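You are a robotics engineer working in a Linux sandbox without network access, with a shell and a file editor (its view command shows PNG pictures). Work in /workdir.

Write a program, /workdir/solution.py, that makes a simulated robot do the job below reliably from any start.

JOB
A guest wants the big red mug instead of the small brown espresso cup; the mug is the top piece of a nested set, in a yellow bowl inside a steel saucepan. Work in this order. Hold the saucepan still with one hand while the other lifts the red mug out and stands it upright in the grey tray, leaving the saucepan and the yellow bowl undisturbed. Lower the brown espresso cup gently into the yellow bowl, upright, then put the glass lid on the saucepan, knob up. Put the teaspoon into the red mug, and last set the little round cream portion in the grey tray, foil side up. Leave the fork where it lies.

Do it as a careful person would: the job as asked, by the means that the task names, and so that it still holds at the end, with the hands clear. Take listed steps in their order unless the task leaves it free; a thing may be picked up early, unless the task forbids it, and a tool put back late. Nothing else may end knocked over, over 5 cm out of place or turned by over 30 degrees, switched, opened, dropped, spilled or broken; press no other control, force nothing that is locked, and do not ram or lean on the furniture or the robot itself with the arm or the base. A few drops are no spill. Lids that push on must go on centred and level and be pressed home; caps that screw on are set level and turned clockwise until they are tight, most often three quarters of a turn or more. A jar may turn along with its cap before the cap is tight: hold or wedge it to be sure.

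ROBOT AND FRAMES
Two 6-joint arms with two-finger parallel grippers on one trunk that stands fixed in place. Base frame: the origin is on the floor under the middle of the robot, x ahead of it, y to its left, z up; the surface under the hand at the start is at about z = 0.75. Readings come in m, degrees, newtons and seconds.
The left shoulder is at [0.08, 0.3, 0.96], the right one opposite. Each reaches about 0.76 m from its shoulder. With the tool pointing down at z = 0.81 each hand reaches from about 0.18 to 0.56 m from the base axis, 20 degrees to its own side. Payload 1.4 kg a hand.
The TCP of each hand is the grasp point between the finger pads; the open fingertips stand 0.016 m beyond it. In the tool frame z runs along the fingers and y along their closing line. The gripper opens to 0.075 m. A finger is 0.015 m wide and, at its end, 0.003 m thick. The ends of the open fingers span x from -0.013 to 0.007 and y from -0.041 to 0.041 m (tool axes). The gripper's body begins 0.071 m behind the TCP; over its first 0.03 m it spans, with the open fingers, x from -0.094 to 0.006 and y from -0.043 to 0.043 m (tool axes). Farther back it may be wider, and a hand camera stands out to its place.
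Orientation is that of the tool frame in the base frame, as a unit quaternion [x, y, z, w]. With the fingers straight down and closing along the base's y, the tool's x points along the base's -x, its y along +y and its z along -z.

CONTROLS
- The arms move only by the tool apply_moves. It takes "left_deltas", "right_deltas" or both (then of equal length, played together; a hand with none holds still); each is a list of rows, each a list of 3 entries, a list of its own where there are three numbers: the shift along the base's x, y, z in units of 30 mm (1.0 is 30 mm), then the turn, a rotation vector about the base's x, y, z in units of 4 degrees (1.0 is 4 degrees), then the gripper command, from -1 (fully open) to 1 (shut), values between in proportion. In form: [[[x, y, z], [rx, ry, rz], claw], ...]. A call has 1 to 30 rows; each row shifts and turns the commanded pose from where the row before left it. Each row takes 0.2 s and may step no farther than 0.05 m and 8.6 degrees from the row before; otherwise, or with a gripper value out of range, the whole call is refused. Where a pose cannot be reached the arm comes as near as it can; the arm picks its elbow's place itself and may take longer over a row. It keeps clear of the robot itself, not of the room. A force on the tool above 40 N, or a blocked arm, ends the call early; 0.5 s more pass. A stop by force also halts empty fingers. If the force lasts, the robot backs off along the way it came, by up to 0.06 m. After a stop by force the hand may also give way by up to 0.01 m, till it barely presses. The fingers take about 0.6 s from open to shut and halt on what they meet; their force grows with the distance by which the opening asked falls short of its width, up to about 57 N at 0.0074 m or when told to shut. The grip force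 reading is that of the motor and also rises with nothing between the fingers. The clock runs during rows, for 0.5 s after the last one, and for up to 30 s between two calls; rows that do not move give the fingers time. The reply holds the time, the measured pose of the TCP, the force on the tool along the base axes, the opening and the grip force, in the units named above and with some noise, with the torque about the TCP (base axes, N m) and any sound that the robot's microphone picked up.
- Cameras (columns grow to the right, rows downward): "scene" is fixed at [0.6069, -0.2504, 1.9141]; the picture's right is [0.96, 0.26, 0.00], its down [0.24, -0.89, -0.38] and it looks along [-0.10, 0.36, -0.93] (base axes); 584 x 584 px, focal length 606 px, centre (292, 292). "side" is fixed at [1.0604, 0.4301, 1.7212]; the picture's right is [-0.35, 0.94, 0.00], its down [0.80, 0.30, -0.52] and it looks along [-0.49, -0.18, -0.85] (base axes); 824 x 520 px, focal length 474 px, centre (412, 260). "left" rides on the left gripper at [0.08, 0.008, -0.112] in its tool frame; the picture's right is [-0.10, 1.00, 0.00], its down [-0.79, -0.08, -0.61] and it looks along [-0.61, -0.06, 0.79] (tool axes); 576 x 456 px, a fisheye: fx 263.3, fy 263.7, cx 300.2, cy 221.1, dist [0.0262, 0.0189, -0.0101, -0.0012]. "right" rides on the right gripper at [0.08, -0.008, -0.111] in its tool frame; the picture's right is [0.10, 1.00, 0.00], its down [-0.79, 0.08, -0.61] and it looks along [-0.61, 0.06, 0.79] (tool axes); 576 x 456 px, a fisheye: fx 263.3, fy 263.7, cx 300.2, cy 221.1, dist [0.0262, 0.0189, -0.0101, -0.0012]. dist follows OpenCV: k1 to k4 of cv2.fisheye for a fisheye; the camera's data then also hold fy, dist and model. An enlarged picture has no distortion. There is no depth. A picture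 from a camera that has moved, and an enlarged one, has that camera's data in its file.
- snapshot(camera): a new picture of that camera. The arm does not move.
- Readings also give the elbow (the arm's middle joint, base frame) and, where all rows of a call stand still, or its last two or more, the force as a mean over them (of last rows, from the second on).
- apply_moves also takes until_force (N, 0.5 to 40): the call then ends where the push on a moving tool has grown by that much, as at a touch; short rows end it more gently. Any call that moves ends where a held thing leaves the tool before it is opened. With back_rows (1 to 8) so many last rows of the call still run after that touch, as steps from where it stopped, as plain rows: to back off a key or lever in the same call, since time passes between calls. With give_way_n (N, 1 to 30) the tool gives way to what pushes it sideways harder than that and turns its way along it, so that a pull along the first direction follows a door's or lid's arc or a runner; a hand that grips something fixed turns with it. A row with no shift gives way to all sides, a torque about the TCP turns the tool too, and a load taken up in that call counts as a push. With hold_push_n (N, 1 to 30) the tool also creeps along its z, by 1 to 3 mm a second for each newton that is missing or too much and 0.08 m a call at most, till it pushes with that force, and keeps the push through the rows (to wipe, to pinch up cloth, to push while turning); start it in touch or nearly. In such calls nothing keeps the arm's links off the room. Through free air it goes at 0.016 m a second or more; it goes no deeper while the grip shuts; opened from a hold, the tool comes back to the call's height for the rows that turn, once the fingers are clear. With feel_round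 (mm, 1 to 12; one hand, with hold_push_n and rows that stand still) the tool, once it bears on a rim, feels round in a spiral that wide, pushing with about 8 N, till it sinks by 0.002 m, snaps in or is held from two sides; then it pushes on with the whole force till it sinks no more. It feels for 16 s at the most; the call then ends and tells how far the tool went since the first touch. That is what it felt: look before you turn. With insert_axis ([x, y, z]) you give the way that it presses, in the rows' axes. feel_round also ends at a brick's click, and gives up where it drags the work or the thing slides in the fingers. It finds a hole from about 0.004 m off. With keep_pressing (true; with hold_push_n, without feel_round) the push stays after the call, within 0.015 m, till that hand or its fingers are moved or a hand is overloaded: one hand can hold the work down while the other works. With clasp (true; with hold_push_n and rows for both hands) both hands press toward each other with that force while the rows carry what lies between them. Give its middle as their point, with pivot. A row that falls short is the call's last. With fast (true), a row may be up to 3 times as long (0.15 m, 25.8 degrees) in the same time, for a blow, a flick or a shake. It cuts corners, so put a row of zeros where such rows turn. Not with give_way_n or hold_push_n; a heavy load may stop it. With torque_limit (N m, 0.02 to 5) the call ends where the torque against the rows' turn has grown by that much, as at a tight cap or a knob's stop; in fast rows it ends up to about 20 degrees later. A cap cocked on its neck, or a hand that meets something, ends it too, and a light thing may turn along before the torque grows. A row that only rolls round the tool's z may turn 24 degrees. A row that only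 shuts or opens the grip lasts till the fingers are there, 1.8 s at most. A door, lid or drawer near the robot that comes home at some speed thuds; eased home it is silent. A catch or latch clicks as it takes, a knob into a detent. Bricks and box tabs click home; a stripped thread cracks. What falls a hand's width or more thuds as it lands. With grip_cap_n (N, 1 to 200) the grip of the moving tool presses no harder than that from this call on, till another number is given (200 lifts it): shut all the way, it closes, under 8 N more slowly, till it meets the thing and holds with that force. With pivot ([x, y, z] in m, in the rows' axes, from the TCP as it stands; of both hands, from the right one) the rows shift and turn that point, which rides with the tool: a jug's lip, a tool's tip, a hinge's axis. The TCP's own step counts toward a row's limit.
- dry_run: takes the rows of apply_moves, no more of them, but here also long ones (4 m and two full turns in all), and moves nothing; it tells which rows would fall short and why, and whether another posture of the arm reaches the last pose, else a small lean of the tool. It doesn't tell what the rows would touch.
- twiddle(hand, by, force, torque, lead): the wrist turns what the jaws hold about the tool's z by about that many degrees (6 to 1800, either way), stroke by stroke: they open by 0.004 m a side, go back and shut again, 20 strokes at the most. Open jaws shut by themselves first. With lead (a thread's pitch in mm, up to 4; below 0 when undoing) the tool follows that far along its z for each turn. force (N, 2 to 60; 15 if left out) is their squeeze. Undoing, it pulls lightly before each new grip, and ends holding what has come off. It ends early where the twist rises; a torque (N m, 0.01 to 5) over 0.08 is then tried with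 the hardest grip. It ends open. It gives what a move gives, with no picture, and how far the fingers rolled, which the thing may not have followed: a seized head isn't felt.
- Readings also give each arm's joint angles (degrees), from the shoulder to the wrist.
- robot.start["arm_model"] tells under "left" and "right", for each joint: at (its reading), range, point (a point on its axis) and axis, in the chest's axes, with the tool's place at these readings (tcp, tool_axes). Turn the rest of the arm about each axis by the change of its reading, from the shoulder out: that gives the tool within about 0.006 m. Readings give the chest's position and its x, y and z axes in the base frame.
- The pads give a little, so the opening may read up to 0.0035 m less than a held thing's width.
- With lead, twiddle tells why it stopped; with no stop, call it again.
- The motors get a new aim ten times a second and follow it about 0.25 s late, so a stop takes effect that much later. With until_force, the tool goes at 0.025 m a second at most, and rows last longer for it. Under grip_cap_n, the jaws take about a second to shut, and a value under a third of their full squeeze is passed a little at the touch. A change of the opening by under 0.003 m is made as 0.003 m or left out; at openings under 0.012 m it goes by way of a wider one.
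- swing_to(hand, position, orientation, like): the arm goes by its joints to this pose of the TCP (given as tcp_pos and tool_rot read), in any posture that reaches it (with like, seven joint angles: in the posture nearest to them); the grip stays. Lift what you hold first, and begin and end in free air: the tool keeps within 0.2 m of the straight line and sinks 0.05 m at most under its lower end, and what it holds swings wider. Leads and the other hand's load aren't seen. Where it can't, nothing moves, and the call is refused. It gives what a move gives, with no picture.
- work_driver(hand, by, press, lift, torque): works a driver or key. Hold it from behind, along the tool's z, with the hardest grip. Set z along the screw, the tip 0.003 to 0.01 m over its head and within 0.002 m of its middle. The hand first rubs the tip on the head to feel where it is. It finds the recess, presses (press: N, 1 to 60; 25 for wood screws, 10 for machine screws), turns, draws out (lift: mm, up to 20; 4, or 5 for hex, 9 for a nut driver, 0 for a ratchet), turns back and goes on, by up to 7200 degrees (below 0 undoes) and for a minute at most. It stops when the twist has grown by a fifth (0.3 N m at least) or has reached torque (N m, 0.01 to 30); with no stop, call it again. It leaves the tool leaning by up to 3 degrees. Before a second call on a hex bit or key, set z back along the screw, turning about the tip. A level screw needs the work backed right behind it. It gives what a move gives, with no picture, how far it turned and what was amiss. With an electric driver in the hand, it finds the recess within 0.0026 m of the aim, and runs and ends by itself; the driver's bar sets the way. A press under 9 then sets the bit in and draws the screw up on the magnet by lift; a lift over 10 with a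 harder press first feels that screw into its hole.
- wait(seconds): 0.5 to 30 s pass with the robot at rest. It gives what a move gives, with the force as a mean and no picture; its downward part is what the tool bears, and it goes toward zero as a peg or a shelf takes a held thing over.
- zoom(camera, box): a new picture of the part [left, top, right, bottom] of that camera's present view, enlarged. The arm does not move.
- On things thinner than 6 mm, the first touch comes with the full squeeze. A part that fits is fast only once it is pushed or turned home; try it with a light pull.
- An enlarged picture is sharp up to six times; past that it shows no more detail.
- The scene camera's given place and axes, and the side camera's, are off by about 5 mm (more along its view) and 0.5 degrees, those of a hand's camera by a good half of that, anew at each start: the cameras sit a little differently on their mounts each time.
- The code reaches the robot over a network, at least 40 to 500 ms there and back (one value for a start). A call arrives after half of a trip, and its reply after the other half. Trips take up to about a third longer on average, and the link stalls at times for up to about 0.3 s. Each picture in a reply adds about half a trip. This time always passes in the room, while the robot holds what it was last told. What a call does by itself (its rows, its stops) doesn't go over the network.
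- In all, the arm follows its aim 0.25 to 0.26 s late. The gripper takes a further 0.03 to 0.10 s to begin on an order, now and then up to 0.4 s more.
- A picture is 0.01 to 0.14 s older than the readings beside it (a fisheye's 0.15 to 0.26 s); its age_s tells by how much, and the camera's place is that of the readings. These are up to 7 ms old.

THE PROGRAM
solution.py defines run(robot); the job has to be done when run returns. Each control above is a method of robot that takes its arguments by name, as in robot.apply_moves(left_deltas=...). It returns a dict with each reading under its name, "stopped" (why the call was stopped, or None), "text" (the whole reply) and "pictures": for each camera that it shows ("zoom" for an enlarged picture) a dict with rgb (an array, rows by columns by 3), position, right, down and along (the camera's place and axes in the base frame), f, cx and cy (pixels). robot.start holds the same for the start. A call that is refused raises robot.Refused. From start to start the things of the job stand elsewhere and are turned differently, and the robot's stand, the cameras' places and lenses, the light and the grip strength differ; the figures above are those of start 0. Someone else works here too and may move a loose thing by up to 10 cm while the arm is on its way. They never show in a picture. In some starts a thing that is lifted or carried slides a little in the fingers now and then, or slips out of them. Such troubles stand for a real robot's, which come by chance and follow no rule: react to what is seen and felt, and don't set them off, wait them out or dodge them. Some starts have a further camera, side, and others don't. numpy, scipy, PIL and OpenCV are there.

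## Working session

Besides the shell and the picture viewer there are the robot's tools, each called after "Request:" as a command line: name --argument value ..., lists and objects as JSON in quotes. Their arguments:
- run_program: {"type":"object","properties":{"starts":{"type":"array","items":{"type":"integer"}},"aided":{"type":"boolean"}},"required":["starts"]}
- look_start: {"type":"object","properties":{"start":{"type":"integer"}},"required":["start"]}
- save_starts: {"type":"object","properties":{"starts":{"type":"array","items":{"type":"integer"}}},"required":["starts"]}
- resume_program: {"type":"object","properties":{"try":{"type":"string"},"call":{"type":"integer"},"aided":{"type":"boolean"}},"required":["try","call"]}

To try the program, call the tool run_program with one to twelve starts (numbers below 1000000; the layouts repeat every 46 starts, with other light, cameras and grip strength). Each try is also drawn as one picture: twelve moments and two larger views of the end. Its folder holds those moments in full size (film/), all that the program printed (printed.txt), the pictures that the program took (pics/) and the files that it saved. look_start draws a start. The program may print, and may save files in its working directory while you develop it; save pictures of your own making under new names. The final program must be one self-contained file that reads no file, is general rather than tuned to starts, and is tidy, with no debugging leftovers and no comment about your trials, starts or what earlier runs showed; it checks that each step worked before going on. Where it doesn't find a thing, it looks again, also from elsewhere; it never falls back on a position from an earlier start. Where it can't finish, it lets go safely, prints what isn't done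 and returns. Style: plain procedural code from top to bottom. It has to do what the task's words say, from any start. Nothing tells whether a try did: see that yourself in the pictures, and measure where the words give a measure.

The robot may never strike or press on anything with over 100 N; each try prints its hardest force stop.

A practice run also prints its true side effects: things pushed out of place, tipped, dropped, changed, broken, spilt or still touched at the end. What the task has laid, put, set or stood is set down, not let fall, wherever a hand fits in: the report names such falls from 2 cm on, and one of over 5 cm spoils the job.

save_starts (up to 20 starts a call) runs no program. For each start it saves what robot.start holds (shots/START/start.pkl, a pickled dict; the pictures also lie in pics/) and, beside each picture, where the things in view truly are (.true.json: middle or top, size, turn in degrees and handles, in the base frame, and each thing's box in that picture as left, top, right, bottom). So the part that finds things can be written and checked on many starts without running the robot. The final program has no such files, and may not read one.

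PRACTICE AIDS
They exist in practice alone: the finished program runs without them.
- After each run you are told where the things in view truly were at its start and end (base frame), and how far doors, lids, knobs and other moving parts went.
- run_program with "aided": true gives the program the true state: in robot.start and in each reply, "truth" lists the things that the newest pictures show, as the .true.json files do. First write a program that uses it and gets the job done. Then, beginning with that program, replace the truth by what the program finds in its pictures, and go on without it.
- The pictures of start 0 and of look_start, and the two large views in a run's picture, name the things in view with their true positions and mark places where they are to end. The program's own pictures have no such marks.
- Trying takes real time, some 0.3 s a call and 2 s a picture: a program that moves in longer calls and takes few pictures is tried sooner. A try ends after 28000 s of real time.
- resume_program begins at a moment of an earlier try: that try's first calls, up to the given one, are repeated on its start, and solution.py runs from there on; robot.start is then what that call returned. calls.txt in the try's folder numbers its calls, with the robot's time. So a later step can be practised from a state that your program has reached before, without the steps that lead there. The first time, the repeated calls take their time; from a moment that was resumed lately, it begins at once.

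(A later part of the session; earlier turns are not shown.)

```bash
cd /workdir; cat dev/p4_plan.py dev/p5_grips.py
```

```text
# ---------------------------------------------------------------- planning
# Each thing's frame has its origin under its axis and its x along its handle.
# For keeping clear, a thing is a few upright walls: from, to, radius of the ring, half thickness, height.

TRAY_CORNERS = [(.098, .108), (-.098, .108), (-.098, -.108), (.098, -.108)]
WALLS = {
    'pan': [((0, 0), (0, 0), .086, .004, .093), ((.09, 0), (.245, 0), 0, .012, .097)],
    'mug': [((0, 0), (0, 0), .037, .003, .095), ((.045, 0), (.07, 0), 0, .008, .085)],
    'cup': [((0, 0), (0, 0), .029, .002, .06), ((.035, 0), (.052, 0), 0, .005, .055)],
    'lid': [((0, 0), (0, 0), 0, .021, .058), ((0, 0), (0, 0), 0, .09, .012), ((0, 0), (0, 0), 0, .05, .026)],
    'cream': [((0, 0), (0, 0), 0, .021, .019)],
    'spoon': [((-.06, 0), (.055, 0), 0, .012, .009)],
    'tray': [(TRAY_CORNERS[k - 1], TRAY_CORNERS[k], 0, .005, .028) for k in range(4)],
}

OUTLINE = {
    'mug': np.r_[ring(.039, 0, 8), [(.078, 0, .035), (.06, 0, .02)]],
    'cup': np.r_[ring(.024, 0, 8), ring(.031, .035, 8), [(.057, 0, .035)]],
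    'lid': ring(.09, 0, 16),
    'cream': ring(.02, 0, 8),
    'spoon': np.array([(.064, 0, .007), (.04, .013, .005), (.04, -.013, .005), (0, 0, .005)]),
}


JAWS = {'pan': .05, 'mug': .03, 'cup': OPEN, 'lid': OPEN, 'spoon': .03, 'cream': .06}    # opening before the grip
DESCENT = {'mug': (.075, .04), 'cup': (.125, .08, .035), 'lid': (.06, .035), 'spoon': (.125, .08, .04),
           'cream': (.08, .04)}    # heights over the goal at which to look


def hand_balls(width):
    """Centres (tool frame) and radii of balls that fill the hand, the fingertips first."""
    y = width / 2
    finger = [(-.003, y + .002, .011, .004), (-.002, y + .005, -.012, .006), (-.024, y + .005, -.012, .006),
              (-.002, y + .012, -.04, .01), (-.05, y + .012, -.04, .01),
              (-.004, y + .018, -.064, .013), (-.082, y + .018, -.064, .013),
              (-.017, .021, -.09, .026), (-.07, .021, -.09, .026)]
    rest = [(-.044, 0, -.135, .035), (-.044, 0, -.18, .042), (.04, 0, -.115, .01), (.08, 0, -.112, .018)]
    balls = np.array([(x, side * y, z, r) for x, y, z, r in finger for side in (1, -1)] + rest)
    return balls[:, :3], balls[:, 3]


def room(points, radii, skip=()):
    """Least distance of each set of balls from the platform and the things (skip names things or single walls)."""
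    x, y, z = np.moveaxis(points, -1, 0)
    apart = [(np.maximum(x - .175, np.abs(y) - .425), z - .89)]
    for name, T in THING.items():
        for k, (a, b, radius, thick, height) in enumerate(WALLS.get(name, [])):
            if name in skip or (name, k) in skip:
                continue
            a, b = apply(T, np.array([(*a, height), (*b, height)]))
            dx, dy = b[:2] - a[:2]
            along = np.clip(((x - a[0]) * dx + (y - a[1]) * dy) / (dx * dx + dy * dy + 1e-12), 0, 1)
            across = np.abs(np.hypot(x - a[0] - along * dx, y - a[1] - along * dy) - radius) - thick
            apart.append((across, z - max(a[2], b[2])))
    distance = np.min([np.where((across > 0) & (above > 0), np.hypot(across, above), np.maximum(across, above))
                       for across, above in apart], 0)
    return (distance - radii).min(-1)


def hand_room(hand, tools, width, skip=()):
    """Least distance of hand and forearm from the things, the table and the other hand."""
    centres, radii = hand_balls(width)
    arm = arm_points(hand, inverse(hand, tools)[0])
    points = np.concatenate([apply(tools, centres), arm[..., 2:3, :], arm[..., 1:3, :].mean(-2, keepdims=True)], -2)
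    radii = np.r_[radii, .04, .04]
    other = 'left' if hand == 'right' else 'right'
    least = np.minimum(room(points, radii, skip), (points[..., 6:, 2] - radii[6:]).min(-1) - TABLE)
    if HAND[other]['holds']:
        centres, sizes = hand_balls(opening(other))
        arm = arm_points(other, inverse(other, tool(other))[0])
        centres = np.r_[apply(tool(other), centres), arm[1:], [arm[1:3].mean(0)]]
        between = length(points[..., None, :] - centres) - np.r_[sizes, [.07] * 4] - radii[:, None]
        least = np.minimum(least, between.min((-1, -2)) - .015)
    return least


def merit(hand, tools, width, skip=(), lift=.05):
    """Up to 1 for tool poses with a straight wrist, far from obstacles and joint limits; -9 for useless ones."""
    q, spare = inverse(hand, as_read(hand, tools))
    spare = np.minimum(spare, inverse(hand, as_read(hand, shift(z=lift) @ tools))[1])
    usable = spare > 0
    space = np.zeros(spare.shape)
    space[usable] = hand_room(hand, tools[usable], width, skip)
    value = np.minimum(np.tanh(np.abs(space) / .015), np.tanh(np.abs(spare) / .15))
    return np.where(usable & (space > 0), value - .3 * q[..., 4] ** 2 - .06 * q[..., 5] ** 2, -9.)


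def pick_merit(hand, name, grips, width):
    skip = (name, int(name == 'pan')) if width else name
    return merit(hand, THING[name] @ grips, width, [skip], .035)


def place_merit(hand, name, tools):
    return merit(hand, tools, JAWS[name], [name], DESCENT[name][0])


def shortlist(hand, name, goals, goal_cost, where_it_lies=True):
    """The grips that suit the pick best, each with its cost up to the best goal that it allows."""
    grips, grip_cost = GRIPS[name]
    good = np.argsort(grip_cost - pick_merit(hand, name, grips, JAWS[name]))[:150]
    if not where_it_lies:
        good = np.random.default_rng(0).permutation(len(grips))[:40]
    places = place_merit(hand, name, goals[:, None] @ grips[good]) - goal_cost[:, None]
    return grips[good], grip_cost[good] - places.max(0)


def choose(name, goals, goal_cost, hands=SIDE):
    """The merit of the best way to bring a thing to one of its goals, the hand for it, its grips and their costs."""
    options = []
    for hand in hands:
        grips, cost = shortlist(hand, name, goals, goal_cost)
        options.append(((pick_merit(hand, name, grips, JAWS[name]) - cost).max(), hand, grips, cost))
    dbg('choose', name, [(o[1], round(o[0], 2)) for o in options])  # DBG
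    return max(options, key=lambda option: option[0])


def crossing(hand, start, end, upright):
    """Path between two raised poses along which the joints turn evenly and a held thing stays upright."""
    q0, q1 = np.clip(inverse(hand, as_read(hand, np.array([start, end])))[0], LOWEST, HIGHEST)
    sweep = length(gap(start, end)[:3]) + .1 * abs(q1[0] - q0[0])
    part = eased(sweep, .8 * np.abs(q1 - q0).max(), .02 if upright is not None else .03)
    path = corrected(hand, forward(hand, q0 + np.outer(part, q1 - q0)))
    path[:, 2, 3] = start[2, 3] + part * (end[2, 3] - start[2, 3])
    if upright is not None:
        thing = path @ np.linalg.inv(upright)
        path = nudge(path, gap(thing, levelled(thing)) * (np.minimum(4 * part * (1 - part) * 3, 1))[:, None])
    return path


def clearance(hand, tools):
    """Least distance of the arm and of what it holds from everything else."""
    name = HAND[hand]['holds']
    space = np.minimum(hand_room(hand, tools, opening(hand), [name]), tools[..., 2, 3] - TABLE - .03)
    if name:
        points = apply(tools @ np.linalg.inv(HAND[hand]['grip']), OUTLINE[name])
        space = np.min([space, room(points, 0, [name]), points[..., 2].min(-1) - TABLE], 0)
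    return space


def lookout(hand, hover, name):
    """The pose nearest to hover from which the hand's camera sees a thing."""
    dip, back, up = combos(np.radians(np.arange(0, 61, 10)), np.arange(0, .16, .03), [0, .03, .06])
    x, y = (hover[:2, 3] - arm_base(hand)[:2]) / length(hover[:2, 3] - arm_base(hand)[:2])
    poses = nudge(hover, np.c_[-back * x, -back * y, up, -dip * y, dip * x, 0 * up])
    value = 4 * in_sight(hand, poses, name) - .6 * dip - 3 * (back + up)
    value += np.minimum(50 * clearance(hand, poses), 2) + np.minimum(20 * inverse(hand, as_read(hand, poses))[1], 1)
    return poses[value.argmax()]


def travel(hand, target, within=.004, margin=.045):
    """Go up as far as needed, across and down to a pose."""
    h = HAND[hand]
    name, start = h['holds'], tool(hand)
    for height in np.arange(min(start[2, 3], target[2, 3]), 1.08, .015):
        high = [shift(z=max(0., height - T[2, 3])) @ T for T in (start, target)]
        across = crossing(hand, *high, h['grip'] if name and name != 'spoon' else None)
        fine = np.concatenate([across, nudge(across[:-1], gap(across[:-1], across[1:]) / 2), high[:1]])
        space = clearance(hand, fine).min()
        if space > margin:
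            break
    dbg('travel', hand, 'height %.3f space %.3f' % (height, space))  # DBG
    up = line(start, high[0], .02)[:None if high[0][2, 3] > start[2, 3] else 0]
    drive(hand, np.concatenate([up, across]))
    if high[1][2, 3] > target[2, 3]:
        drive(hand, line(high[1], target, .02))
    settle(hand, target, within)


def park(hand):
    """Swing the arm out to its side, clear of the fixed cameras' view. What it holds stays over the table."""
    base, now = arm_base(hand), tool(hand)
    place = shift(*(base + [.03, .36 * SIDE[hand], .02])) @ pointing(85 * SIDE[hand], 30)
    if HAND[hand]['holds']:
        swing = 30 * SIDE[hand] - np.degrees(inverse(hand, now)[0][0])
        places = shift(*base) @ spin('z', swing) @ shift(*-base) @ shift(z=np.arange(0, .15, .01)) @ now
        place = places[np.minimum(clearance(hand, places), .03).argmax()]
    if length(gap(tool(hand), place)[:3]) > .05:
        travel(hand, place, within=.03)


def backed(T, back, up):
    """A tool pose drawn back along the fingers and raised."""
    return shift(z=up) @ T @ shift(z=-back)


# ---------------------------------------------------------------- grips and goals
# A grip is a tool pose in the thing's frame, a goal a pose of the thing. Each comes with a cost.

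CUP_OUT = .04


def pan_grips():
    """Across the handle's end, leaning back to leave room for the other arm."""
    along, pitch = combos([.225, .21, .195], np.arange(-10, 41, 5))
    return shift(along, 0, .087) @ pointing(180, pitch), (40 - pitch) / 100 + (.225 - along) * 5


def mug_grips():
    """Pinches of the wall, away from the handle."""
    around, side, pitch = combos(np.arange(40, 321, 10), [90, -90], np.arange(30, 73, 3))
    grips = spin('z', around) @ shift(.037, 0, .084) @ pointing(side, pitch)
    return grips, ((pitch - 25) / 45) ** 2 + .2 * (np.abs(around - 180) > 120)


def cup_grips():
    """Across the body, with the handle clear of the jaws."""
    askew, flip, pitch = combos(np.arange(-50, 51, 10), [0, 180], np.arange(5, 51, 5))
    return shift(z=.046) @ pointing(askew + flip, pitch), np.abs(pitch - 20) / 100 + (askew / 90) ** 2


def lid_grips():
    """Across the knob; for a lid that is too far for that, with the fingertips only."""
    towards, pitch, short = combos(np.arange(0, 360, 5), np.arange(30, 71, 2), np.arange(0, .025, .004))
    grips = shift(z=.052) @ pointing(towards, pitch) @ shift(.003, 0, -short)
    return grips, np.abs(pitch - 40) / 200 + 25 * short + .25 * (short > .005)


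def over_table(tips, height):
    """Tool poses with the fingertips' middle over the given places and their lowest corner at a height."""
    return shift(z=height + .01 * np.abs(tips[:, 2, 0])) @ tips @ shift(.003, 0, -.016)


def spoon_grips():
    """Where the handle arches clear of the table, and rather with the bowl on the camera's side."""
    towards, pitch = combos([0, 180], np.arange(-45, 46, 5))
    return over_table(shift(-.03) @ pointing(towards, pitch), 0.), np.abs(pitch) / 100 + .5 * (towards == 0)


def cream_grips():
    towards, pitch = combos(np.arange(0, 360, 10), np.arange(-50, 51, 5))
    return over_table(pointing(towards, pitch), .006), np.abs(pitch - 10) / 100


GRIPS = dict(pan=pan_grips(), mug=mug_grips(), cup=cup_grips(), lid=lid_grips(), spoon=spoon_grips(), cream=cream_grips())


def free_spots(name, spots, margin):
    space = room(apply(spots, OUTLINE[name]), 0, [name])
    return spots[space > min(margin, space.max() - 1e-6)], np.exp(-space[space > min(margin, space.max() - 1e-6)] / .015)


def table_spots(name):
    x, y, yaw = combos(np.arange(.32, .6, .05), np.arange(-.3, .51, .08), np.arange(0, 360, 20))
    spots = shift(x, y, TABLE) @ spin('z', yaw)
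    return free_spots(name, spots[(apart(spots, THING['tray']) > .16) & (apart(spots, THING['pan']) > .1)], .04)


def tray_spots(name, inset):
    x, y, yaw = combos(np.linspace(-1, 1, 5), np.linspace(-1, 1, 5), np.arange(0, 360, 15))
    return free_spots(name, THING['tray'] @ shift(x * (.098 - inset), y * (.108 - inset), .003) @ spin('z', yaw), .012)


def goals_of(name):
    yaws = spin('z', np.arange(0, 360, 10))
    if name == 'mug':    # rather within easy reach of the hand that will bring the spoon
        spots, cost = tray_spots('mug', .065)
        nearer = arm_base('left' if THING['spoon'][1, 3] > 0 else 'right')
        return spots, cost + 5 * np.maximum(0, length(spots[:, :2, 3] - nearer[:2]) - .55)
    if name == 'cup':    # at the bowl's lowest place, with the handle on the low side, so that the bowl does not roll
        lean = bowl_lean()
        spots = shift(*CUP_OUT * lean) @ THING['pan'] @ yaws @ shift(z=NESTED['cup'])
        return spots, (length(lean) - spots[:, :3, 0] @ lean) ** 2 * 6
    if name == 'lid':
        return THING['pan'] @ yaws @ shift(z=NESTED['lid']), np.zeros(len(yaws))
    if name == 'cream':
        return tray_spots('cream', .04)
    towards, lean, roll = combos(np.arange(0, 360, 15), [0, 10, 20], np.arange(0, 360, 30))
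    axis = THING['mug'] @ shift(z=.052) @ spin('z', towards) @ spin('y', 90 + lean)
    return axis @ shift(-.018, 0, 0) @ spin('x', roll) @ shift(z=-.005), (20 - lean) / 200


def stops(name, goals):
    """Places on the table where a thing can be set down to be taken again, with a grip that suits its goals."""
    spots, cost = table_spots(name)
    onward = []
    for hand in SIDE:
        grips, grip_cost = shortlist(hand, name, *goals, False)
        onward.append((merit(hand, spots[:, None] @ grips, JAWS[name], [name]) - grip_cost).max(1))
    return spots, cost - np.max(onward, 0) + apart(spots, THING[name])
```

```bash
cd /workdir; cat dev/p6_job.py dev/dbg.py dev/env.py dev/show.py
```

```text
# ---------------------------------------------------------------- taking and setting down

SQUEEZE = {'pan': 25, 'mug': 200, 'cup': 25, 'lid': 200, 'spoon': 20, 'cream': 6}    # N; 200 is the full grip
HELD = {'pan': (.012, .032), 'mug': (.002, .014), 'cup': (.052, .068), 'lid': (.03, .045), 'spoon': (.004, .018),
        'cream': (.025, .045)}    # opening while the thing is held
WEIGHT = {'mug': 3., 'cup': 1., 'lid': 3., 'spoon': .2, 'cream': .1}


def holding(hand, name):
    return HELD[name][0] < opening(hand) < HELD[name][1]


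def best_grip(hand, name, grips, cost, width):
    value = pick_merit(hand, name, grips, width) - cost
    dbg('grip', hand, name, 'value %.2f' % value.max(), np.degrees(inverse(hand, as_read(hand, THING[name] @ grips[value.argmax()]))[0]).round())  # DBG
    if value.max() < -5:
        raise Trouble('the %s hand has no way to the %s' % (hand, name))
    return THING[name] @ grips[value.argmax()]


def reach_for(hand, name, grips, cost, width):
    """Bring the fingers, opened to width, to the best of the grips, looking again at each stage of the way."""
    first = best_grip(hand, name, grips, cost, width)
    set_jaws(hand, OPEN)
    travel(hand, backed(first, .07, .045))
    picture = glance(hand)
    if HAND[hand]['gauged'] < .75:
        gauge_mount(hand, picture)
    locate(hand, picture, name, .014)
    set_jaws(hand, width)
    change = length(gap(first, THING[name] @ grips)[:, 3:])
    target = best_grip(hand, name, grips, cost + .4 * change + 9 * (change > .7), width)
    if length(gap(first, target)[3:]) > .1:
        glide(hand, backed(target, .06, .03))
        locate(hand, glance(hand), name, .007)
    if name == 'spoon':    # its grip is on the table itself
        target = shift(z=.008) @ target
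    for back, up in ((.035, .025), (.012, .014), (0, 0)):
        glide(hand, backed(target, back, up), .008)
        if locate(hand, glance(hand), name, .004) > .012:
            raise Trouble('the %s has moved' % name)
    settle(hand, target, .0015)


def take(hand, name, grips, cost):
    reach_for(hand, name, grips, cost, JAWS[name])
    if name == 'spoon':    # so flat that the fingertips have to rest on the table
        touch_down(hand, shift(z=-.005) @ tool(hand))
    if name == 'pan':    # meet the handle slowly, or the mug rocks
        set_jaws(hand, 0, 5)
    set_jaws(hand, 0, SQUEEZE[name])
    if not holding(hand, name):
        raise Trouble('the %s is not between the fingers' % name)
    HAND[hand].update(holds=name, grip=np.linalg.inv(THING[name]) @ tool(hand))


def lift(hand):
    """Take up the weight, go straight up, and then level the thing on the way out."""
    name, start = HAND[hand]['holds'], tool(hand)
    drive(hand, line(start, shift(z=.012) @ start, .004), load=WEIGHT[name])
    drive(hand, line(tool(hand), shift(z=.04) @ start, .006))
    if name == 'mug':
        upright = gap(THING[name], levelled(THING[name]))
        inward = arm_base(hand)[:2] - start[:2, 3]
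        glide(hand, nudge(start, np.r_[.025 * inward, .1, upright[3:]]), .008, .005)
    if not holding(hand, name):
        raise Trouble('the %s has slipped out' % name)
    check_hold(hand, glance(hand), .004)


def touch_down(hand, target):
    """Lower what the hand holds, then let the arm bear less and less of it until it sinks no more."""
    drive(hand, line(tool(hand), target, .004), free=False)
    q = inverse(hand, as_read(hand, target))[0]
    unit = sag(hand, q, 1.) / (forward(hand, q) - forward(hand, q + sag(hand, q, 1.)))[2, 3]
    for depth in np.arange(.004, .04, .004):
        aim = corrected(hand, forward(hand, q + unit * depth))
        drive(hand, aim[None], free=False)
        if tool(hand)[2, 3] - aim[2, 3] > .005 + .0012 * HAND[hand]['load']:
            dbg('touched', 'early %.1f' % ((tool(hand) - target)[2, 3] * 1e3))  # DBG
            return
    raise Trouble('the %s hand finds nothing under it' % hand)


def let_go(hand):
    h = HAND[hand]
    name = h['holds']
    if name != 'pan':
        THING[name] = carried(hand)
        h.update(way=np.zeros(6), bias=h['bias'] * (h['load'] < 2), load=0.)
        drive(hand, tool(hand)[None], free=False)
    set_jaws(hand, JAWS[name])
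    h.update(holds=None, grip=None)
    drive(hand, line(tool(hand), backed(tool(hand), .012, .014), .005))
    drive(hand, line(tool(hand), backed(tool(hand), .03, .04), .012))


def seat_lid(hand, goal):
    """Set the lid down, and lift and shift it until the scene camera shows it centred."""
    h = HAND[hand]
    for _ in range(4):
        bias = h['bias'].copy()
        touch_down(hand, goal @ h['grip'])
        h['offset'][2] += goal[2, 3] - carried(hand)[2, 3]
        from_above(hand, .003)
        dbg('lid off', np.round(gap(goal, carried(hand))[:3] * 1e3, 1))  # DBG
        dbg_true('lid', 'pan')  # DBG
        if apart(goal, carried(hand)) < .004:
            return
        h['bias'] = bias
        glide(hand, shift(z=.02) @ goal @ h['grip'], .005, .0015)
    touch_down(hand, goal @ h['grip'])


def put(hand, goals, cost, mark):
    """Carry what the hand holds to the best of the goals and set it down, guided by the sight of mark."""
    h = HAND[hand]
    name = h['holds']
    value = place_merit(hand, name, goals @ h['grip']) - cost
    goal = goals[value.argmax()]
    dbg('put', name, 'value %.2f' % value.max(), goal[:3, 3], np.degrees(inverse(hand, goal @ h['grip'])[0]).round())  # DBG
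    if value.max() < -5:
        raise Trouble('no place for the %s is within reach' % name)
    for stage, height in enumerate(DESCENT[name] if mark else [.05]):
        hover = shift(z=height) @ goal @ h['grip']
        if stage:
            glide(hand, hover, .008)
        else:
            travel(hand, lookout(hand, hover, mark) if mark == 'mug' else hover)
        picture = glance(hand)
        check_hold(hand, picture, .003)
        if mark and (not stage or in_sight(hand, tool(hand), mark) > .25):
            locate(hand, picture, mark, .005 if stage else .014)
        if mark == 'mug' and not stage:
            travel(hand, shift(z=height) @ goal @ h['grip'], margin=.02)
    if name in ('mug', 'lid'):
        from_above(hand, .006)
    dbg('tilts', name, 'true', _TILT.get(name), 'believed %.0f' % tilt(carried(hand)))  # DBG
    glide(hand, shift(z=.02 if name == 'lid' else .012) @ goal @ h['grip'], .006, .0015)
    if mark == 'mug':
        drive(hand, line(tool(hand), goal @ h['grip'], .004), free=False)
    elif mark and name == 'lid':
        seat_lid(hand, goal)
    else:
        touch_down(hand, goal @ h['grip'])
    let_go(hand)


def draw_near(hand):
    """Slide what the fingertips hold over the table toward the arm."""
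    inward = (arm_base(hand) - tool(hand)[:3, 3]) * [1, 1, 0]
    drive(hand, line(tool(hand), shift(*.065 * inward / length(inward)) @ tool(hand), .005), free=False)
    let_go(hand)


# ---------------------------------------------------------------- the job

STEPS = {'mug': 'stand the red mug in the tray', 'cup': 'lower the espresso cup into the yellow bowl',
         'lid': 'put the lid on the saucepan', 'spoon': 'put the teaspoon into the mug',
         'cream': 'set the cream portion in the tray'}
TRIES = 4    # for each step
MARKS = {'mug': 'tray', 'cup': 'pan', 'lid': 'pan', 'spoon': 'mug', 'cream': 'tray'}


def holder(name):
    return next((hand for hand in SIDE if HAND[hand]['holds'] == name), None)


def survey():
    """Take the arms out of the way and look for everything that can be seen. What isn't found is forgotten."""
    for hand in SIDE:
        if HAND[hand]['holds'] != 'pan' and not attempt(park, hand):
            attempt(recover, hand)
    for name in TOPS:
        if holder(name) or hidden(name):
            continue
        if name == 'spoon' and spoon_in_mug():
            if not spoon_leaning():
                attempt(find, name)    # it may have fallen beside the mug
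        elif not attempt(find, name):
            THING.pop(name, None)
            if name in ('pan', 'tray'):
                return


def in_place(name):
    if not {name, MARKS[name]} <= set(THING) or holder(name):
        return False
    if name == 'lid':
        return apart(THING['lid'], THING['pan']) < .006 and tilt(THING['lid']) < 3.5
    if name == 'spoon':
        return spoon_in_mug()
    return in_pan(name) if name == 'cup' else in_tray(THING[name], .02)


def work_on(name):
    """Do the step for one thing, or what has to come before it."""
    if not {name, MARKS[name], 'pan', 'tray'} <= set(THING):
        raise Trouble('not all that the step needs has been found')
    goals, hand = goals_of(name), holder(name)
    if not hand:
        by_distance = sorted(SIDE, key=lambda hand: apart(shift(*arm_base(hand)), THING['tray' if name == 'mug' else name]))
        if name == 'mug' and in_pan('mug') and not holder('pan'):
            take(by_distance[1], 'pan', *GRIPS['pan'])
        free = [hand for hand in SIDE if not HAND[hand]['holds']]
        value, hand, grips, cost = choose(name, *goals, free)
        if value < (.4 if name == 'spoon' else -5):
            value, hand, grips, cost = choose(name, *stops(name, goals), free)
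        take(hand, name, grips, cost)
        if name == 'lid' and apart(tool(hand), THING['lid']) > .007 and apart(tool(hand), shift(*arm_base(hand))) > .68:
            return draw_near(hand)
        lift(hand)
    if place_merit(hand, name, goals[0] @ HAND[hand]['grip']).max() > 0:
        put(hand, *goals, MARKS[name])
    else:
        put(hand, *stops(name, goals), None)
    if holder('pan'):
        let_go(holder('pan'))


def recover(hand):
    """After trouble: open fingers that have lost their hold, get up and away, and forget the last corrections."""
    h = HAND[hand]
    call('wait', seconds=.5)
    if h['holds'] and not holding(hand, h['holds']):
        h.update(holds=None, grip=None)
    if h['holds'] == 'pan':
        return
    h['load'] = WEIGHT.get(h['holds'], 0.)
    if not h['holds'] and h['claw'] > .9:
        set_jaws(hand, min(OPEN, opening(hand) + .025))
    if clearance(hand, tool(hand)[None])[0] < .04:
        drive(hand, line(tool(hand), backed(tool(hand), .02, .04), .008), free=False)
    h.update(offset=np.zeros(3), twist=np.eye(4))


def attempt(action, *arguments):
    """Whether an action went through without trouble."""
    try:
        action(*arguments)
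    except (Trouble, ROBOT.Refused) as trouble:
        print('Trouble:', trouble)
        dbg('TROUBLE', trouble)  # DBG
        return False
    return True


def empty(hand):
    """Set down whatever the hand still holds on a free part of the table, and take the arm away."""
    name = HAND[hand]['holds']
    if name and name != 'pan':
        attempt(put, hand, *table_spots(name), None)
    if HAND[hand]['holds']:
        let_go(hand)
    park(hand)


def run(robot):
    global ROBOT
    ROBOT = robot
    NOW.update(robot.start)
    for hand in SIDE:
        wake(hand)
        gauge_mount(hand, robot.start['pictures'][hand])
    dbg_vary()  # DBG
    tries = dict.fromkeys(STEPS, 0)
    while True:
        survey()
        dbg_true(*TOPS, 'bowl')  # DBG
        dbg_end()  # DBG
        to_do = [name for name in STEPS if not in_place(name)]
        if not to_do or tries[to_do[0]] == TRIES:
            break
        tries[to_do[0]] += 1
        dbg('=====', to_do[0])  # DBG
        if not attempt(work_on, to_do[0]):
            for hand in SIDE:
                attempt(recover, hand)
    for hand in SIDE:
        attempt(empty, hand)
    for name in to_do:
        print('Not done:', STEPS[name])


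import pickle as _pickle, time as _time
np.set_printoptions(precision=3, suppress=True, linewidth=200)
_LOG = []
_N = [0]
_TRUTH = {}
_NAMES = {'saucepan': 'pan', 'red mug': 'mug', 'yellow bowl': 'bowl', 'spoon tray': 'tray', 'espresso cup': 'cup',
          'saucepan lid': 'lid', 'teaspoon': 'spoon', 'cream portion': 'cream', 'fork': 'fork'}
def dbg(*a):
    with open('dbg.txt', 'a') as f: print('[%d %.0fs]' % (_N[0], NOW.get('time', 0)), *a, file=f)
def dbg_truth(reply):
    for t in reply.get('truth', []):
        n = _NAMES[t['name']]
        off = {'pan': (-.083, -.0485), 'mug': (-.0195, -.0475), 'cup': (-.013, -.03)}.get(n, (0, -t['size'][2] / 2))
        T = shift(*t['centre']) @ spin('z', t['yaw'])
        if n == 'mug' and t['tilt'] == 7: T = T @ spin('y', t['tilt'])
        _TILT[n] = t['tilt']
        _TRUTH[n] = T @ shift(off[0], 0, off[1])
def dbg_call(control, arguments, reply):
    _N[0] += 1
    dbg_truth(reply)
    extra = [l for l in reply['text'].split('\n') if l and not l.startswith(('left_', 'right_', 'chest', 'time', 'stops so far', 'truth')) and 'allow a turn' not in l]
    if control == 'apply_moves' and (extra or reply['stopped']): dbg('!!', reply['stopped'], [e[:250] for e in extra])
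def dbg_drive(hand, n, miss, free):
    h = HAND[hand]; T = reading(hand); q = inverse(hand, T)[0]
    dq = np.degrees(inverse(hand, h['aim'])[0] - q)
    _LOG.append(dict(kind='drive', hand=hand, n=n, miss=miss, free=free, q=q, dq=dq, way=h['way'].copy(), load=h['load'], holds=h['holds'], F=NOW[hand + '_ft_force']))
    if VERBOSE: dbg(' drive', hand[0], n, 'at', np.round(tool(hand)[:3, 3], 4), 'miss', np.round(miss[:3] * 1e3, 1), np.round(np.degrees(miss[3:]), 1), 'bias', np.round(h['bias'][:3] * 1e3), 'elb %.0f' % np.degrees(q[2]), 'F', NOW[hand + '_ft_force'], '' if free else 'contact')
def dbg_keep(kind, **k):
    import copy
    _LOG.append(dict(kind=kind, call=_N[0], truth=copy.deepcopy(_TRUTH), THING=copy.deepcopy(THING), HAND=copy.deepcopy(HAND), NOW={a: b for a, b in NOW.items() if a.startswith(('left_', 'right_'))}, **copy.deepcopy(k)))
def dbg_end():
    dbg_sheet()
    _pickle.dump(_LOG, open('log.pkl', 'wb'))
VERBOSE = True
_FIT = {}
def dbg_fit(view, name, px, seen, good, miss):
    _FIT.update(view=view, name=name, px=px, seen=seen, good=good, miss=miss)
def dbg_draw(label='', crop=True, size=400):
    f = _FIT; im = np.clip(f['view']['rgb'][..., ::-1], 0, 255).astype(np.uint8)
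    im = np.where(f['view']['seen'][..., None] > 0, im, im // 2 + np.uint8([50, 0, 0]))
    px = np.clip(f['px'], 0, im.shape[1::-1]); lo, hi = px.min(0), px.max(0); c = (lo + hi) / 2; r = max((hi - lo).max() / 2 + 25, 70) if crop else 290
    k = size / (2 * r); M = np.array([[k, 0, size / 2 - k * c[0]], [0, k, size / 2 - k * c[1]]])
    im = cv2.warpAffine(im, M, (size, size), flags=cv2.INTER_CUBIC)
    for p, s, g in zip(f['px'] * k + M[:, 2], f['seen'], f['good']):
        if np.abs(p).max() < 2000: cv2.circle(im, (int(p[0] * 16), int(p[1] * 16)), 14, (0, 255, 0) if g > .5 else (255, 0, 255) if s else (255, 200, 0), -1, cv2.LINE_AA, 4)
    cv2.putText(im, label, (3, size - 6), 0, .45, (0, 0, 0), 3); cv2.putText(im, label, (3, size - 6), 0, .45, (255, 255, 255), 1)
    return im
_SP = []
def dbg_spot(s): _SP.append(float(s))

_IMS = []
def dbg_look(hand, name, picture, guess, found, quality, doubt):
    g = gap(guess, found); h = HAND.get(hand, dict(offset=(found - _TRUTH.get(name, found))[:3, 3]))
    dbg('LOOK' if doubt > 0 else 'HOLD', hand[0], name, 'doubt %.3f q %.2f' % (abs(doubt), quality), np.round(g[:3] * 1e3, 1), np.round(np.degrees(g[3:]), 1), 'offset', np.round(h['offset'] * 1e3), '#%d' % len(_IMS))
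    _IMS.append(dbg_draw('%d %s %s %.2f' % (len(_IMS), hand[0], name, quality), size=260))
    dbg_keep('look', hand=hand, name=name, pic=picture, guess=guess, found=found, quality=quality, doubt=doubt)
def dbg_sheet():
    ims = list(_IMS)
    if not ims: return
    while len(ims) % 6: ims.append(0 * ims[0])
    cv2.imwrite('fits.jpg', np.vstack([np.hstack(ims[i:i + 6]) for i in range(0, len(ims), 6)]))
_SHOWN = {}
def dbg_true(*names):
    o = ''
    for n in names:
        if n in _TRUTH and (n not in _SHOWN or np.abs(_SHOWN[n] - _TRUTH[n])[:, 3].max() > .0015):
            if n in _SHOWN: o += ' | %s %s y%.0f t%s' % (n, np.round(_TRUTH[n][:3, 3], 4), heading(_TRUTH[n]), _TILT.get(n))
            _SHOWN[n] = _TRUTH[n].copy()
    if o: dbg('truth', o)
_TILT = {}
def dbg_vary():
    global CUP_OUT
    CUP_OUT = [.06, .08, .095][int(abs(NOW['left_tcp_pos'][0] + NOW['right_tcp_pos'][1] * 2) * 1e4) % 3]
    dbg('vary', CUP_OUT)
import sys,time,glob,json,pickle
sys.path.insert(0,'/workdir/dev')
import os
exec(''.join(open('/workdir/dev/'+f).read() for f in('p1_base.py','dbg.py','p2_move.py','p3_see.py','p3b_find.py','p4_plan.py','p5_grips.py') if os.path.exists('/workdir/dev/'+f)))
def dbg(*a): pass
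from logs import load
def sheet(ims,out,cols):
    while len(ims)%cols: ims.append(0*ims[0])
    cv2.imwrite(out,np.vstack([np.hstack(ims[i:i+cols]) for i in range(0,len(ims),cols)]))
def restore(e):
    NOW.update(e['NOW']);HAND.clear();HAND.update(e['HAND']);THING.clear();THING.update(e['THING'])
import sys,re,glob
lvl=1 if '-v' in sys.argv else 0
for d in [a for a in sys.argv[1:] if a[0]!='-']:
    print('##',d.split('/')[-1]); out=[]; last=None
    try: L=open(d+'/dbg.txt').read().split('\n')
    except: print('no dbg'); continue
    for l in L:
        m=re.match(r'\[(\d+) (\d+)s\] +(.*)',l)
        if not m: continue
        k,t,b=m.groups(); b=re.sub(r' +',' ',b.replace('np.float64','')).replace('[ ','[').replace(' ]',']').replace('0.','.',0)
        w=b.split()[0]
        if w in('drive','mount','travel'): continue
        if w=='jaws':
            x=b.split()
            if float(x[2])!=0 or not lvl: continue
            b='jaws %s'%x[3]
        if w in('LOOK','HOLD'):
            x=b.split(); doubt=float(x[4]); q=float(x[6]); v=[float(u) for u in re.findall(r'-?\d+\.\d*',b.split('q')[1].split('offset')[0])[1:]]
            big=max(abs(u) for u in v[:3]); rot=max(abs(u) for u in v[3:])
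            odd=q<.55 or (x[1]!='s' and big>doubt*1400+1) or (x[1]=='s' and big>6) or (w=='HOLD' and rot>6)
            if not(odd or (lvl and x[1]!='s')): continue
            b='%s %s %s d%d q%.2f %s/%s %s'%(w[0],x[1],x[2],doubt*1e3,q,','.join('%.0f'%u for u in v[:3]),','.join('%.0f'%u for u in v[3:]),x[-1])
        if w in('grip','put'):
            v=float(b.split('value ')[1].split()[0])
            if v>.3 and not lvl: continue
        if w=='choose' and not lvl and max(float(u) for u in re.findall(r'\((-?\d+\.\d+)\)',b))>.45: continue
        if w=='touched' and not lvl and abs(float(b.split()[-1]))<6: continue
        if w=='=====': out.append('\n=%s[%s %ss]'%(b.split()[1],k,t)); continue
        if w=='!!': b='!![%s] '%k+b[3:].split(';')[0].split('(the read')[0].replace('stopped in ','').replace('the force on the tool passed its limit at','force')[:140]
        if w=='TROUBLE' and 'stopped' in b: continue
        if w=='TROUBLE': b='TROUBLE[%s] '%k+b[8:]
        if not lvl and (b.startswith('L ') and ' d14 ' in b and q>.55): continue
        key=b[:9] if b.startswith('L s') else b.split(']')[-1][:25] if b.startswith('!!') else None
        if key and key==last: out.append('+'); continue
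        last=key; b=b.replace('truth |','').replace('tilts ','').replace('believed','vs').replace("None ['",'').replace(' out of reach, approached as far as the arm can','').replace('the ','')
        out.append(re.sub(r'(?<![\d.])0\.','.',b)[:230]+';')
    print(' '.join(out).replace(' +','+'), 'END',t)
```

View /workdir/start0/pics/000_scene.png

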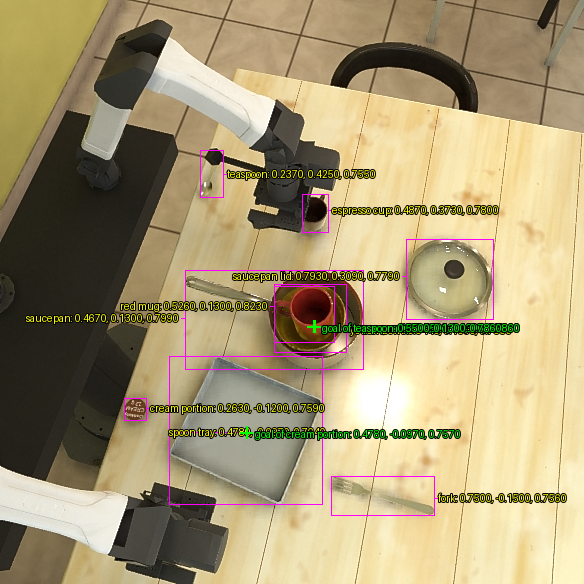

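```bash
cd /workdir; cat dev/ed.py dev/data.py dev/pick.py; cat /tmp/b6.py; ls runs/022_start22; cat runs/009_start25/printed.txt | head -60
```

```text
def sub(f,a,b):
    s=open('/workdir/dev/'+f).read(); assert s.count(a)==1,(f,a,s.count(a)); open('/workdir/dev/'+f,'w').write(s.replace(a,b))
def fun(f,name,new):
    import re
    s=open('/workdir/dev/'+f).read(); a=s.index('def %s('%name); m=re.search(r'\n\n\n(?=\S)',s[a:]); b=a+m.end() if m else len(s)
    open('/workdir/dev/'+f,'w').write(s[:a]+(new.strip('\n')+('\n\n\n' if m else '\n') if new else '')+s[b:])
def mosaic(d):
    H,W=d['scene']['rgb'].shape[:2]
    p=dict(d['scene']); k=W/(W//3)
    big=cv2.resize(np.asarray(p['rgb']),None,fx=k,fy=k,interpolation=cv2.INTER_CUBIC)
    for box,t in d['tiles']:
        x,y=int(round(box[0]*k)),int(round(box[1]*k)); t=np.asarray(t['rgb'])
        h,w=big[y:y+H,x:x+W].shape[:2]; big[y:y+h,x:x+w]=t[:h,:w]
    p.update(rgb=big,f=p['f']*k,cx=p['cx']*k,cy=p['cy']*k)
    return p
DATA=sorted(glob.glob('/workdir/runs/01[89]_*/data.pkl'))
class Fake:
    def __init__(s,d):
        s.d=d; s.start=dict(d['NOW0'],pictures=d['start']); s.big=mosaic(d); s.n=0
    def snapshot(s,camera): s.n+=1; return dict(pictures={camera:s.d[camera]},text='',stopped=None)
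    def zoom(s,camera,box):
        s.n+=1
        p=dict(s.d[camera]); src=s.big if camera=='scene' else p; k0=src['f']/p['f']; k=584/(box[2]-box[0])
        M=np.array([[k/k0,0,-box[0]*k+.5*k/k0-.5],[0,k/k0,-box[1]*k+.5*k/k0-.5]])
        p.update(rgb=cv2.warpAffine(np.asarray(src['rgb']),M,(584,584),flags=cv2.INTER_CUBIC),f=p['f']*k,cx=(p['cx']-box[0])*k,cy=(p['cy']-box[1])*k)
        return dict(pictures={'zoom':p},text='',stopped=None)
def use(f):
    global ROBOT
    d=pickle.load(open(f,'rb')); ROBOT=Fake(d); NOW.update(d['NOW']); HAND.update(d['HAND']); THING.clear(); _TRUTH.clear(); _TRUTH.update(d['truth']); _LOG.clear(); _IMS.clear()
    return d
import sys,cv2,numpy as np
im=cv2.imread(sys.argv[1]+'/fits.jpg'); ks=[int(a) for a in sys.argv[2:]]
ims=[im[k//6*260:k//6*260+260,k%6*260:k%6*260+260] for k in ks]
c=min(len(ims),5)
while len(ims)%c: ims.append(0*ims[0])
cv2.imwrite('/tmp/pick.jpg',np.vstack([np.hstack(ims[i:i+c]) for i in range(0,len(ims),c)]))
exec(open('/workdir/dev/env.py').read()); exec(open('/workdir/dev/data.py').read()); exec(open('/workdir/dev/p6_job.py').read())
for f in DATA[int(sys.argv[1])::2]:
    d=use(f); RISE.clear(); o=f.split('start')[1][:3]+'=%d'%(int(f.split('start')[1][:3])%46); t0=time.time()
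    for n in TOPS: THING[n]=levelled(d['truth'][n])
    bowl_lean=lambda: np.array([-.24,0,0])
    v,h,g,c=choose('mug',*goals_of('mug'),['right']); G,cg=goals_of('mug'); b=(pick_merit(h,'mug',g,.03)-c).argmax()
    THING['mug']=G[(place_merit(h,'mug',G@g[b])-cg).argmax()]; o+=' || %.1f'%v
    for n in('cup','lid','spoon','cream'):
        G=goals_of(n); v,h,g,c=choose(n,*G); o+=' %s%.1f'%(h[0],v)
        if n=='cup':
            b=(pick_merit(h,n,g,JAWS[n])-c).argmax(); THING[n]=G[0][(place_merit(h,n,G[0]@g[b])-G[1]).argmax()]; o+='(y%.0f)'%heading(THING[n])
        if n=='lid': THING[n]=goals_of(n)[0][0]
        if v<.4 and n!='lid': t1=time.time(); o+='(relay %.1f %.0fs)'%(choose(n,*stops(n,G))[0],time.time()-t1)
    print(o.replace('0.','.'),'%.0fs'%(time.time()-t0),flush=True)
calls.txt
dbg.txt
film
film.png
fits.jpg
log.pkl
pics
printed.txt
solution.py
 left t=2.2 n=8 err [-1.3 -0.6 -2.8] [0.1 0.8 0.2] F [8.9, -0.1, 0.0] w 0.075 0.1 None []
grip left 0.0 t 7.9 0.0 0.0 [0.5486, 0.3306, 0.9471]
   truth saucepan lid [0.818, 0.35, 0.779] -11.0 0 [0.75, 0.808]
 left t=10.1 n=8 err [1.9 1.4 9.8] [ 0.2 -2.  -0.4] F [-14.5, -1.5, 0.9] w 0.0 0.1 None []
 left t=11.1 n=2 err [-1.8  0.3 -2.2] [ 0.1  0.9 -0. ] F [-12.2, -1.0, 2.2] w 0.0 0.1 None []
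rows [0 0 0] {'hold_push_n': 10, 'insert_axis': [0, 0, -1]} t 13.2 [0.732, 0.3439, 0.7846] [-6.1, 0.7, 6.2] None []
   truth saucepan lid [0.831, 0.351, 0.779] -10.0 0 [0.75, 0.808]
rows [-30.  -2.  -0.] {'hold_push_n': 10, 'insert_axis': [0, 0, -1]} t 15.9 [0.7285, 0.3439, 0.7763] [10.0, 0.2, 6.4] None []
   truth saucepan lid [0.839, 0.352, 0.779] -10.0 0 [0.75, 0.808]
rows [ 0.  0. 80.] {} t 17.4 [0.6882, 0.3405, 0.7833] [6.3, 0.8, -3.0] None []
   truth saucepan lid [0.839, 0.352, 0.779] -10.0 0 [0.75, 0.808]
 left t=19.9 n=9 err [ 1.1  0.6 16.9] [-0.4 -0.7  0.1] F [-16.2, 0.2, 2.4] w 0.0 0.0 None []
 left t=20.9 n=2 err [ 1.2 -0.   1.4] [-0.2 -0.2 -0.1] F [-13.2, 1.0, 4.6] w 0.0 0.1 None []
rows [0 0 0] {'hold_push_n': 10, 'insert_axis': [0, 0, -1]} t 23.0 [0.7865, 0.3485, 0.7993] [-8.9, 0.8, 5.4] None []
   truth saucepan lid [0.85, 0.353, 0.779] -10.0 0 [0.75, 0.808]
rows [-30.  -2.  -0.] {'hold_push_n': 10, 'insert_axis': [0, 0, -1]} t 25.7 [0.7767, 0.3483, 0.7942] [5.9, 0.3, 3.2] None []
   truth saucepan lid [0.851, 0.353, 0.779] -10.0 0 [0.75, 0.808]
rows [ 0.  0. 80.] {} t 27.1 [0.7441, 0.3475, 0.7908] [6.1, 0.5, -5.0] None []
   truth saucepan lid [0.85, 0.353, 0.779] -10.0 0 [0.75, 0.808]
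 left t=28.0 n=1 err [-2.2  0.3 -1.6] [-0.2  0.4  0.1] F [6.1, 0.4, -3.6] w 0.0 0.1 None []
 left t=28.7 n=1 err [ 4.8 -0.5 25.8] [-0.1 -1.5  0.1] F [-8.7, 0.6, 3.1] w 0.0 0.1 None []
rows [0 0 0] {'hold_push_n': 10, 'insert_axis': [0, 0, -1]} t 30.9 [0.7593, 0.3462, 0.7884] [-8.2, 0.2, 4.7] None []
   truth saucepan lid [0.855, 0.353, 0.779] -10.0 0 [0.75, 0.808]
rows [-30.  -2.  -0.] {'hold_push_n': 10, 'insert_axis': [0, 0, -1]} t 33.6 [0.7523, 0.3458, 0.7853] [7.5, -0.6, 1.3] None []
   truth saucepan lid [0.855, 0.353, 0.779] -10.0 0 [0.75, 0.808]
rows [ 0.  0. 80.] {} t 35.0 [0.7217, 0.3452, 0.7951] [7.0, -0.3, -4.3] None []
   truth saucepan lid [0.839, 0.353, 0.779] -10.0 0 [0.75, 0.808]
 left t=37.4 n=8 err [ 0.7 -3.9 26.3] [ 7.  -4.2 -3.3] F [-6.5, -0.8, 3.3] w 0.0 0.0 None ['left hand out of reach, approached as far as the arm can: row 8 (row 8: the arm is stretched; short by 0.008 m and 6.0 degrees)']
 left t=38.2 n=2 err [-12.7  -3.8  13.7] [ 5.4  1.  -2.7] F [-0.1, -0.7, -0.8] w 0.0 0.1 None ['left hand out of reach, approached as far as the arm can: row 1 (row 1: the arm is stretched; short by 0.019 m and 3.0 degrees)']
rows [0 0 0] {'hold_push_n': 10, 'insert_axis': [0, 0, -1]} t 40.5 [0.7564, 0.3442, 0.7778] [12.4, 0.4, -1.4] stopped in row 8 (left hand): the force on the tool passed its limit at 40 N (the readings are from after the stop); the commanded pose is now the measured one ['stops so far: 1, the hardest at 40 N', 'stopped in row 8 (left hand): the force on the tool passed its limit at 40 N (the readings are from after the stop); the commanded pose is now the measured one']
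   truth saucepan lid [0.84, 0.353, 0.779] -10.0 0 [0.75, 0.808]
rows [-30.  -2.  -0.] {'hold_push_n': 10, 'insert_axis': [0, 0, -1]} t 43.2 [0.7497, 0.3431, 0.7762] [13.3, 1.6, 0.1] None ['stops so far: 1, the hardest at 40 N']
   truth saucepan lid [0.84, 0.353, 0.779] -10.0 0 [0.75, 0.808]
rows [ 0.  0. 80.] {} t 44.6 [0.7254, 0.3421, 0.8121] [-1.2, 0.2, -2.6] None ['stops so far: 1, the hardest at 40 N']
   truth saucepan lid [0.839, 0.353, 0.779] -10.0 0 [0.75, 0.808]
 left t=45.7 n=3 err [-21.2  -4.6  17.9] [ 2.7 -0.7 -1.4] F [-5.7, -1.0, 2.6] w 0.0 0.1 None ['left hand out of reach, approached as far as the arm can: row 2 (row 2: the arm is stretched; short by 0.007 m and 1.0 degrees)', 'stops so far: 1, the hardest at 40 N']
 left t=46.4 n=2 err [-29.6  -5.1  14.5] [ 2.2  2.9 -1. ] F [-0.8, -0.3, -1.8] w 0.0 0.0 None ['left hand out of reach, approached as far as the arm can: row 1 (row 1: the arm is stretched; short by 0.022 m and 1.0 degrees)', 'stops so far: 1, the hardest at 40 N']
rows [0 0 0] {'hold_push_n': 10, 'insert_axis': [0, 0, -1]} t 48.6 [0.7707, 0.3461, 0.8122] [-11.5, 0.0, 1.7] None ['stops so far: 1, the hardest at 40 N']
   truth saucepan lid [0.839, 0.353, 0.779] -10.0 0 [0.75, 0.808]
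rows [-30.  -2.  -0.] {'hold_push_n': 10, 'insert_axis': [0, 0, -1]} t 51.3 [0.7486, 0.3445, 0.7725] [12.6, -1.3, -0.7] None ['stops so far: 1, the hardest at 40 N']
   truth saucepan lid [0.839, 0.353, 0.779] -10.0 0 [0.75, 0.808]
rows [ 0.  0. 80.] {} t 52.7 [0.7374, 0.3444, 0.8302] [-6.9, -1.1, -1.9] None ['stops so far: 1, the hardest at 40 N']
```

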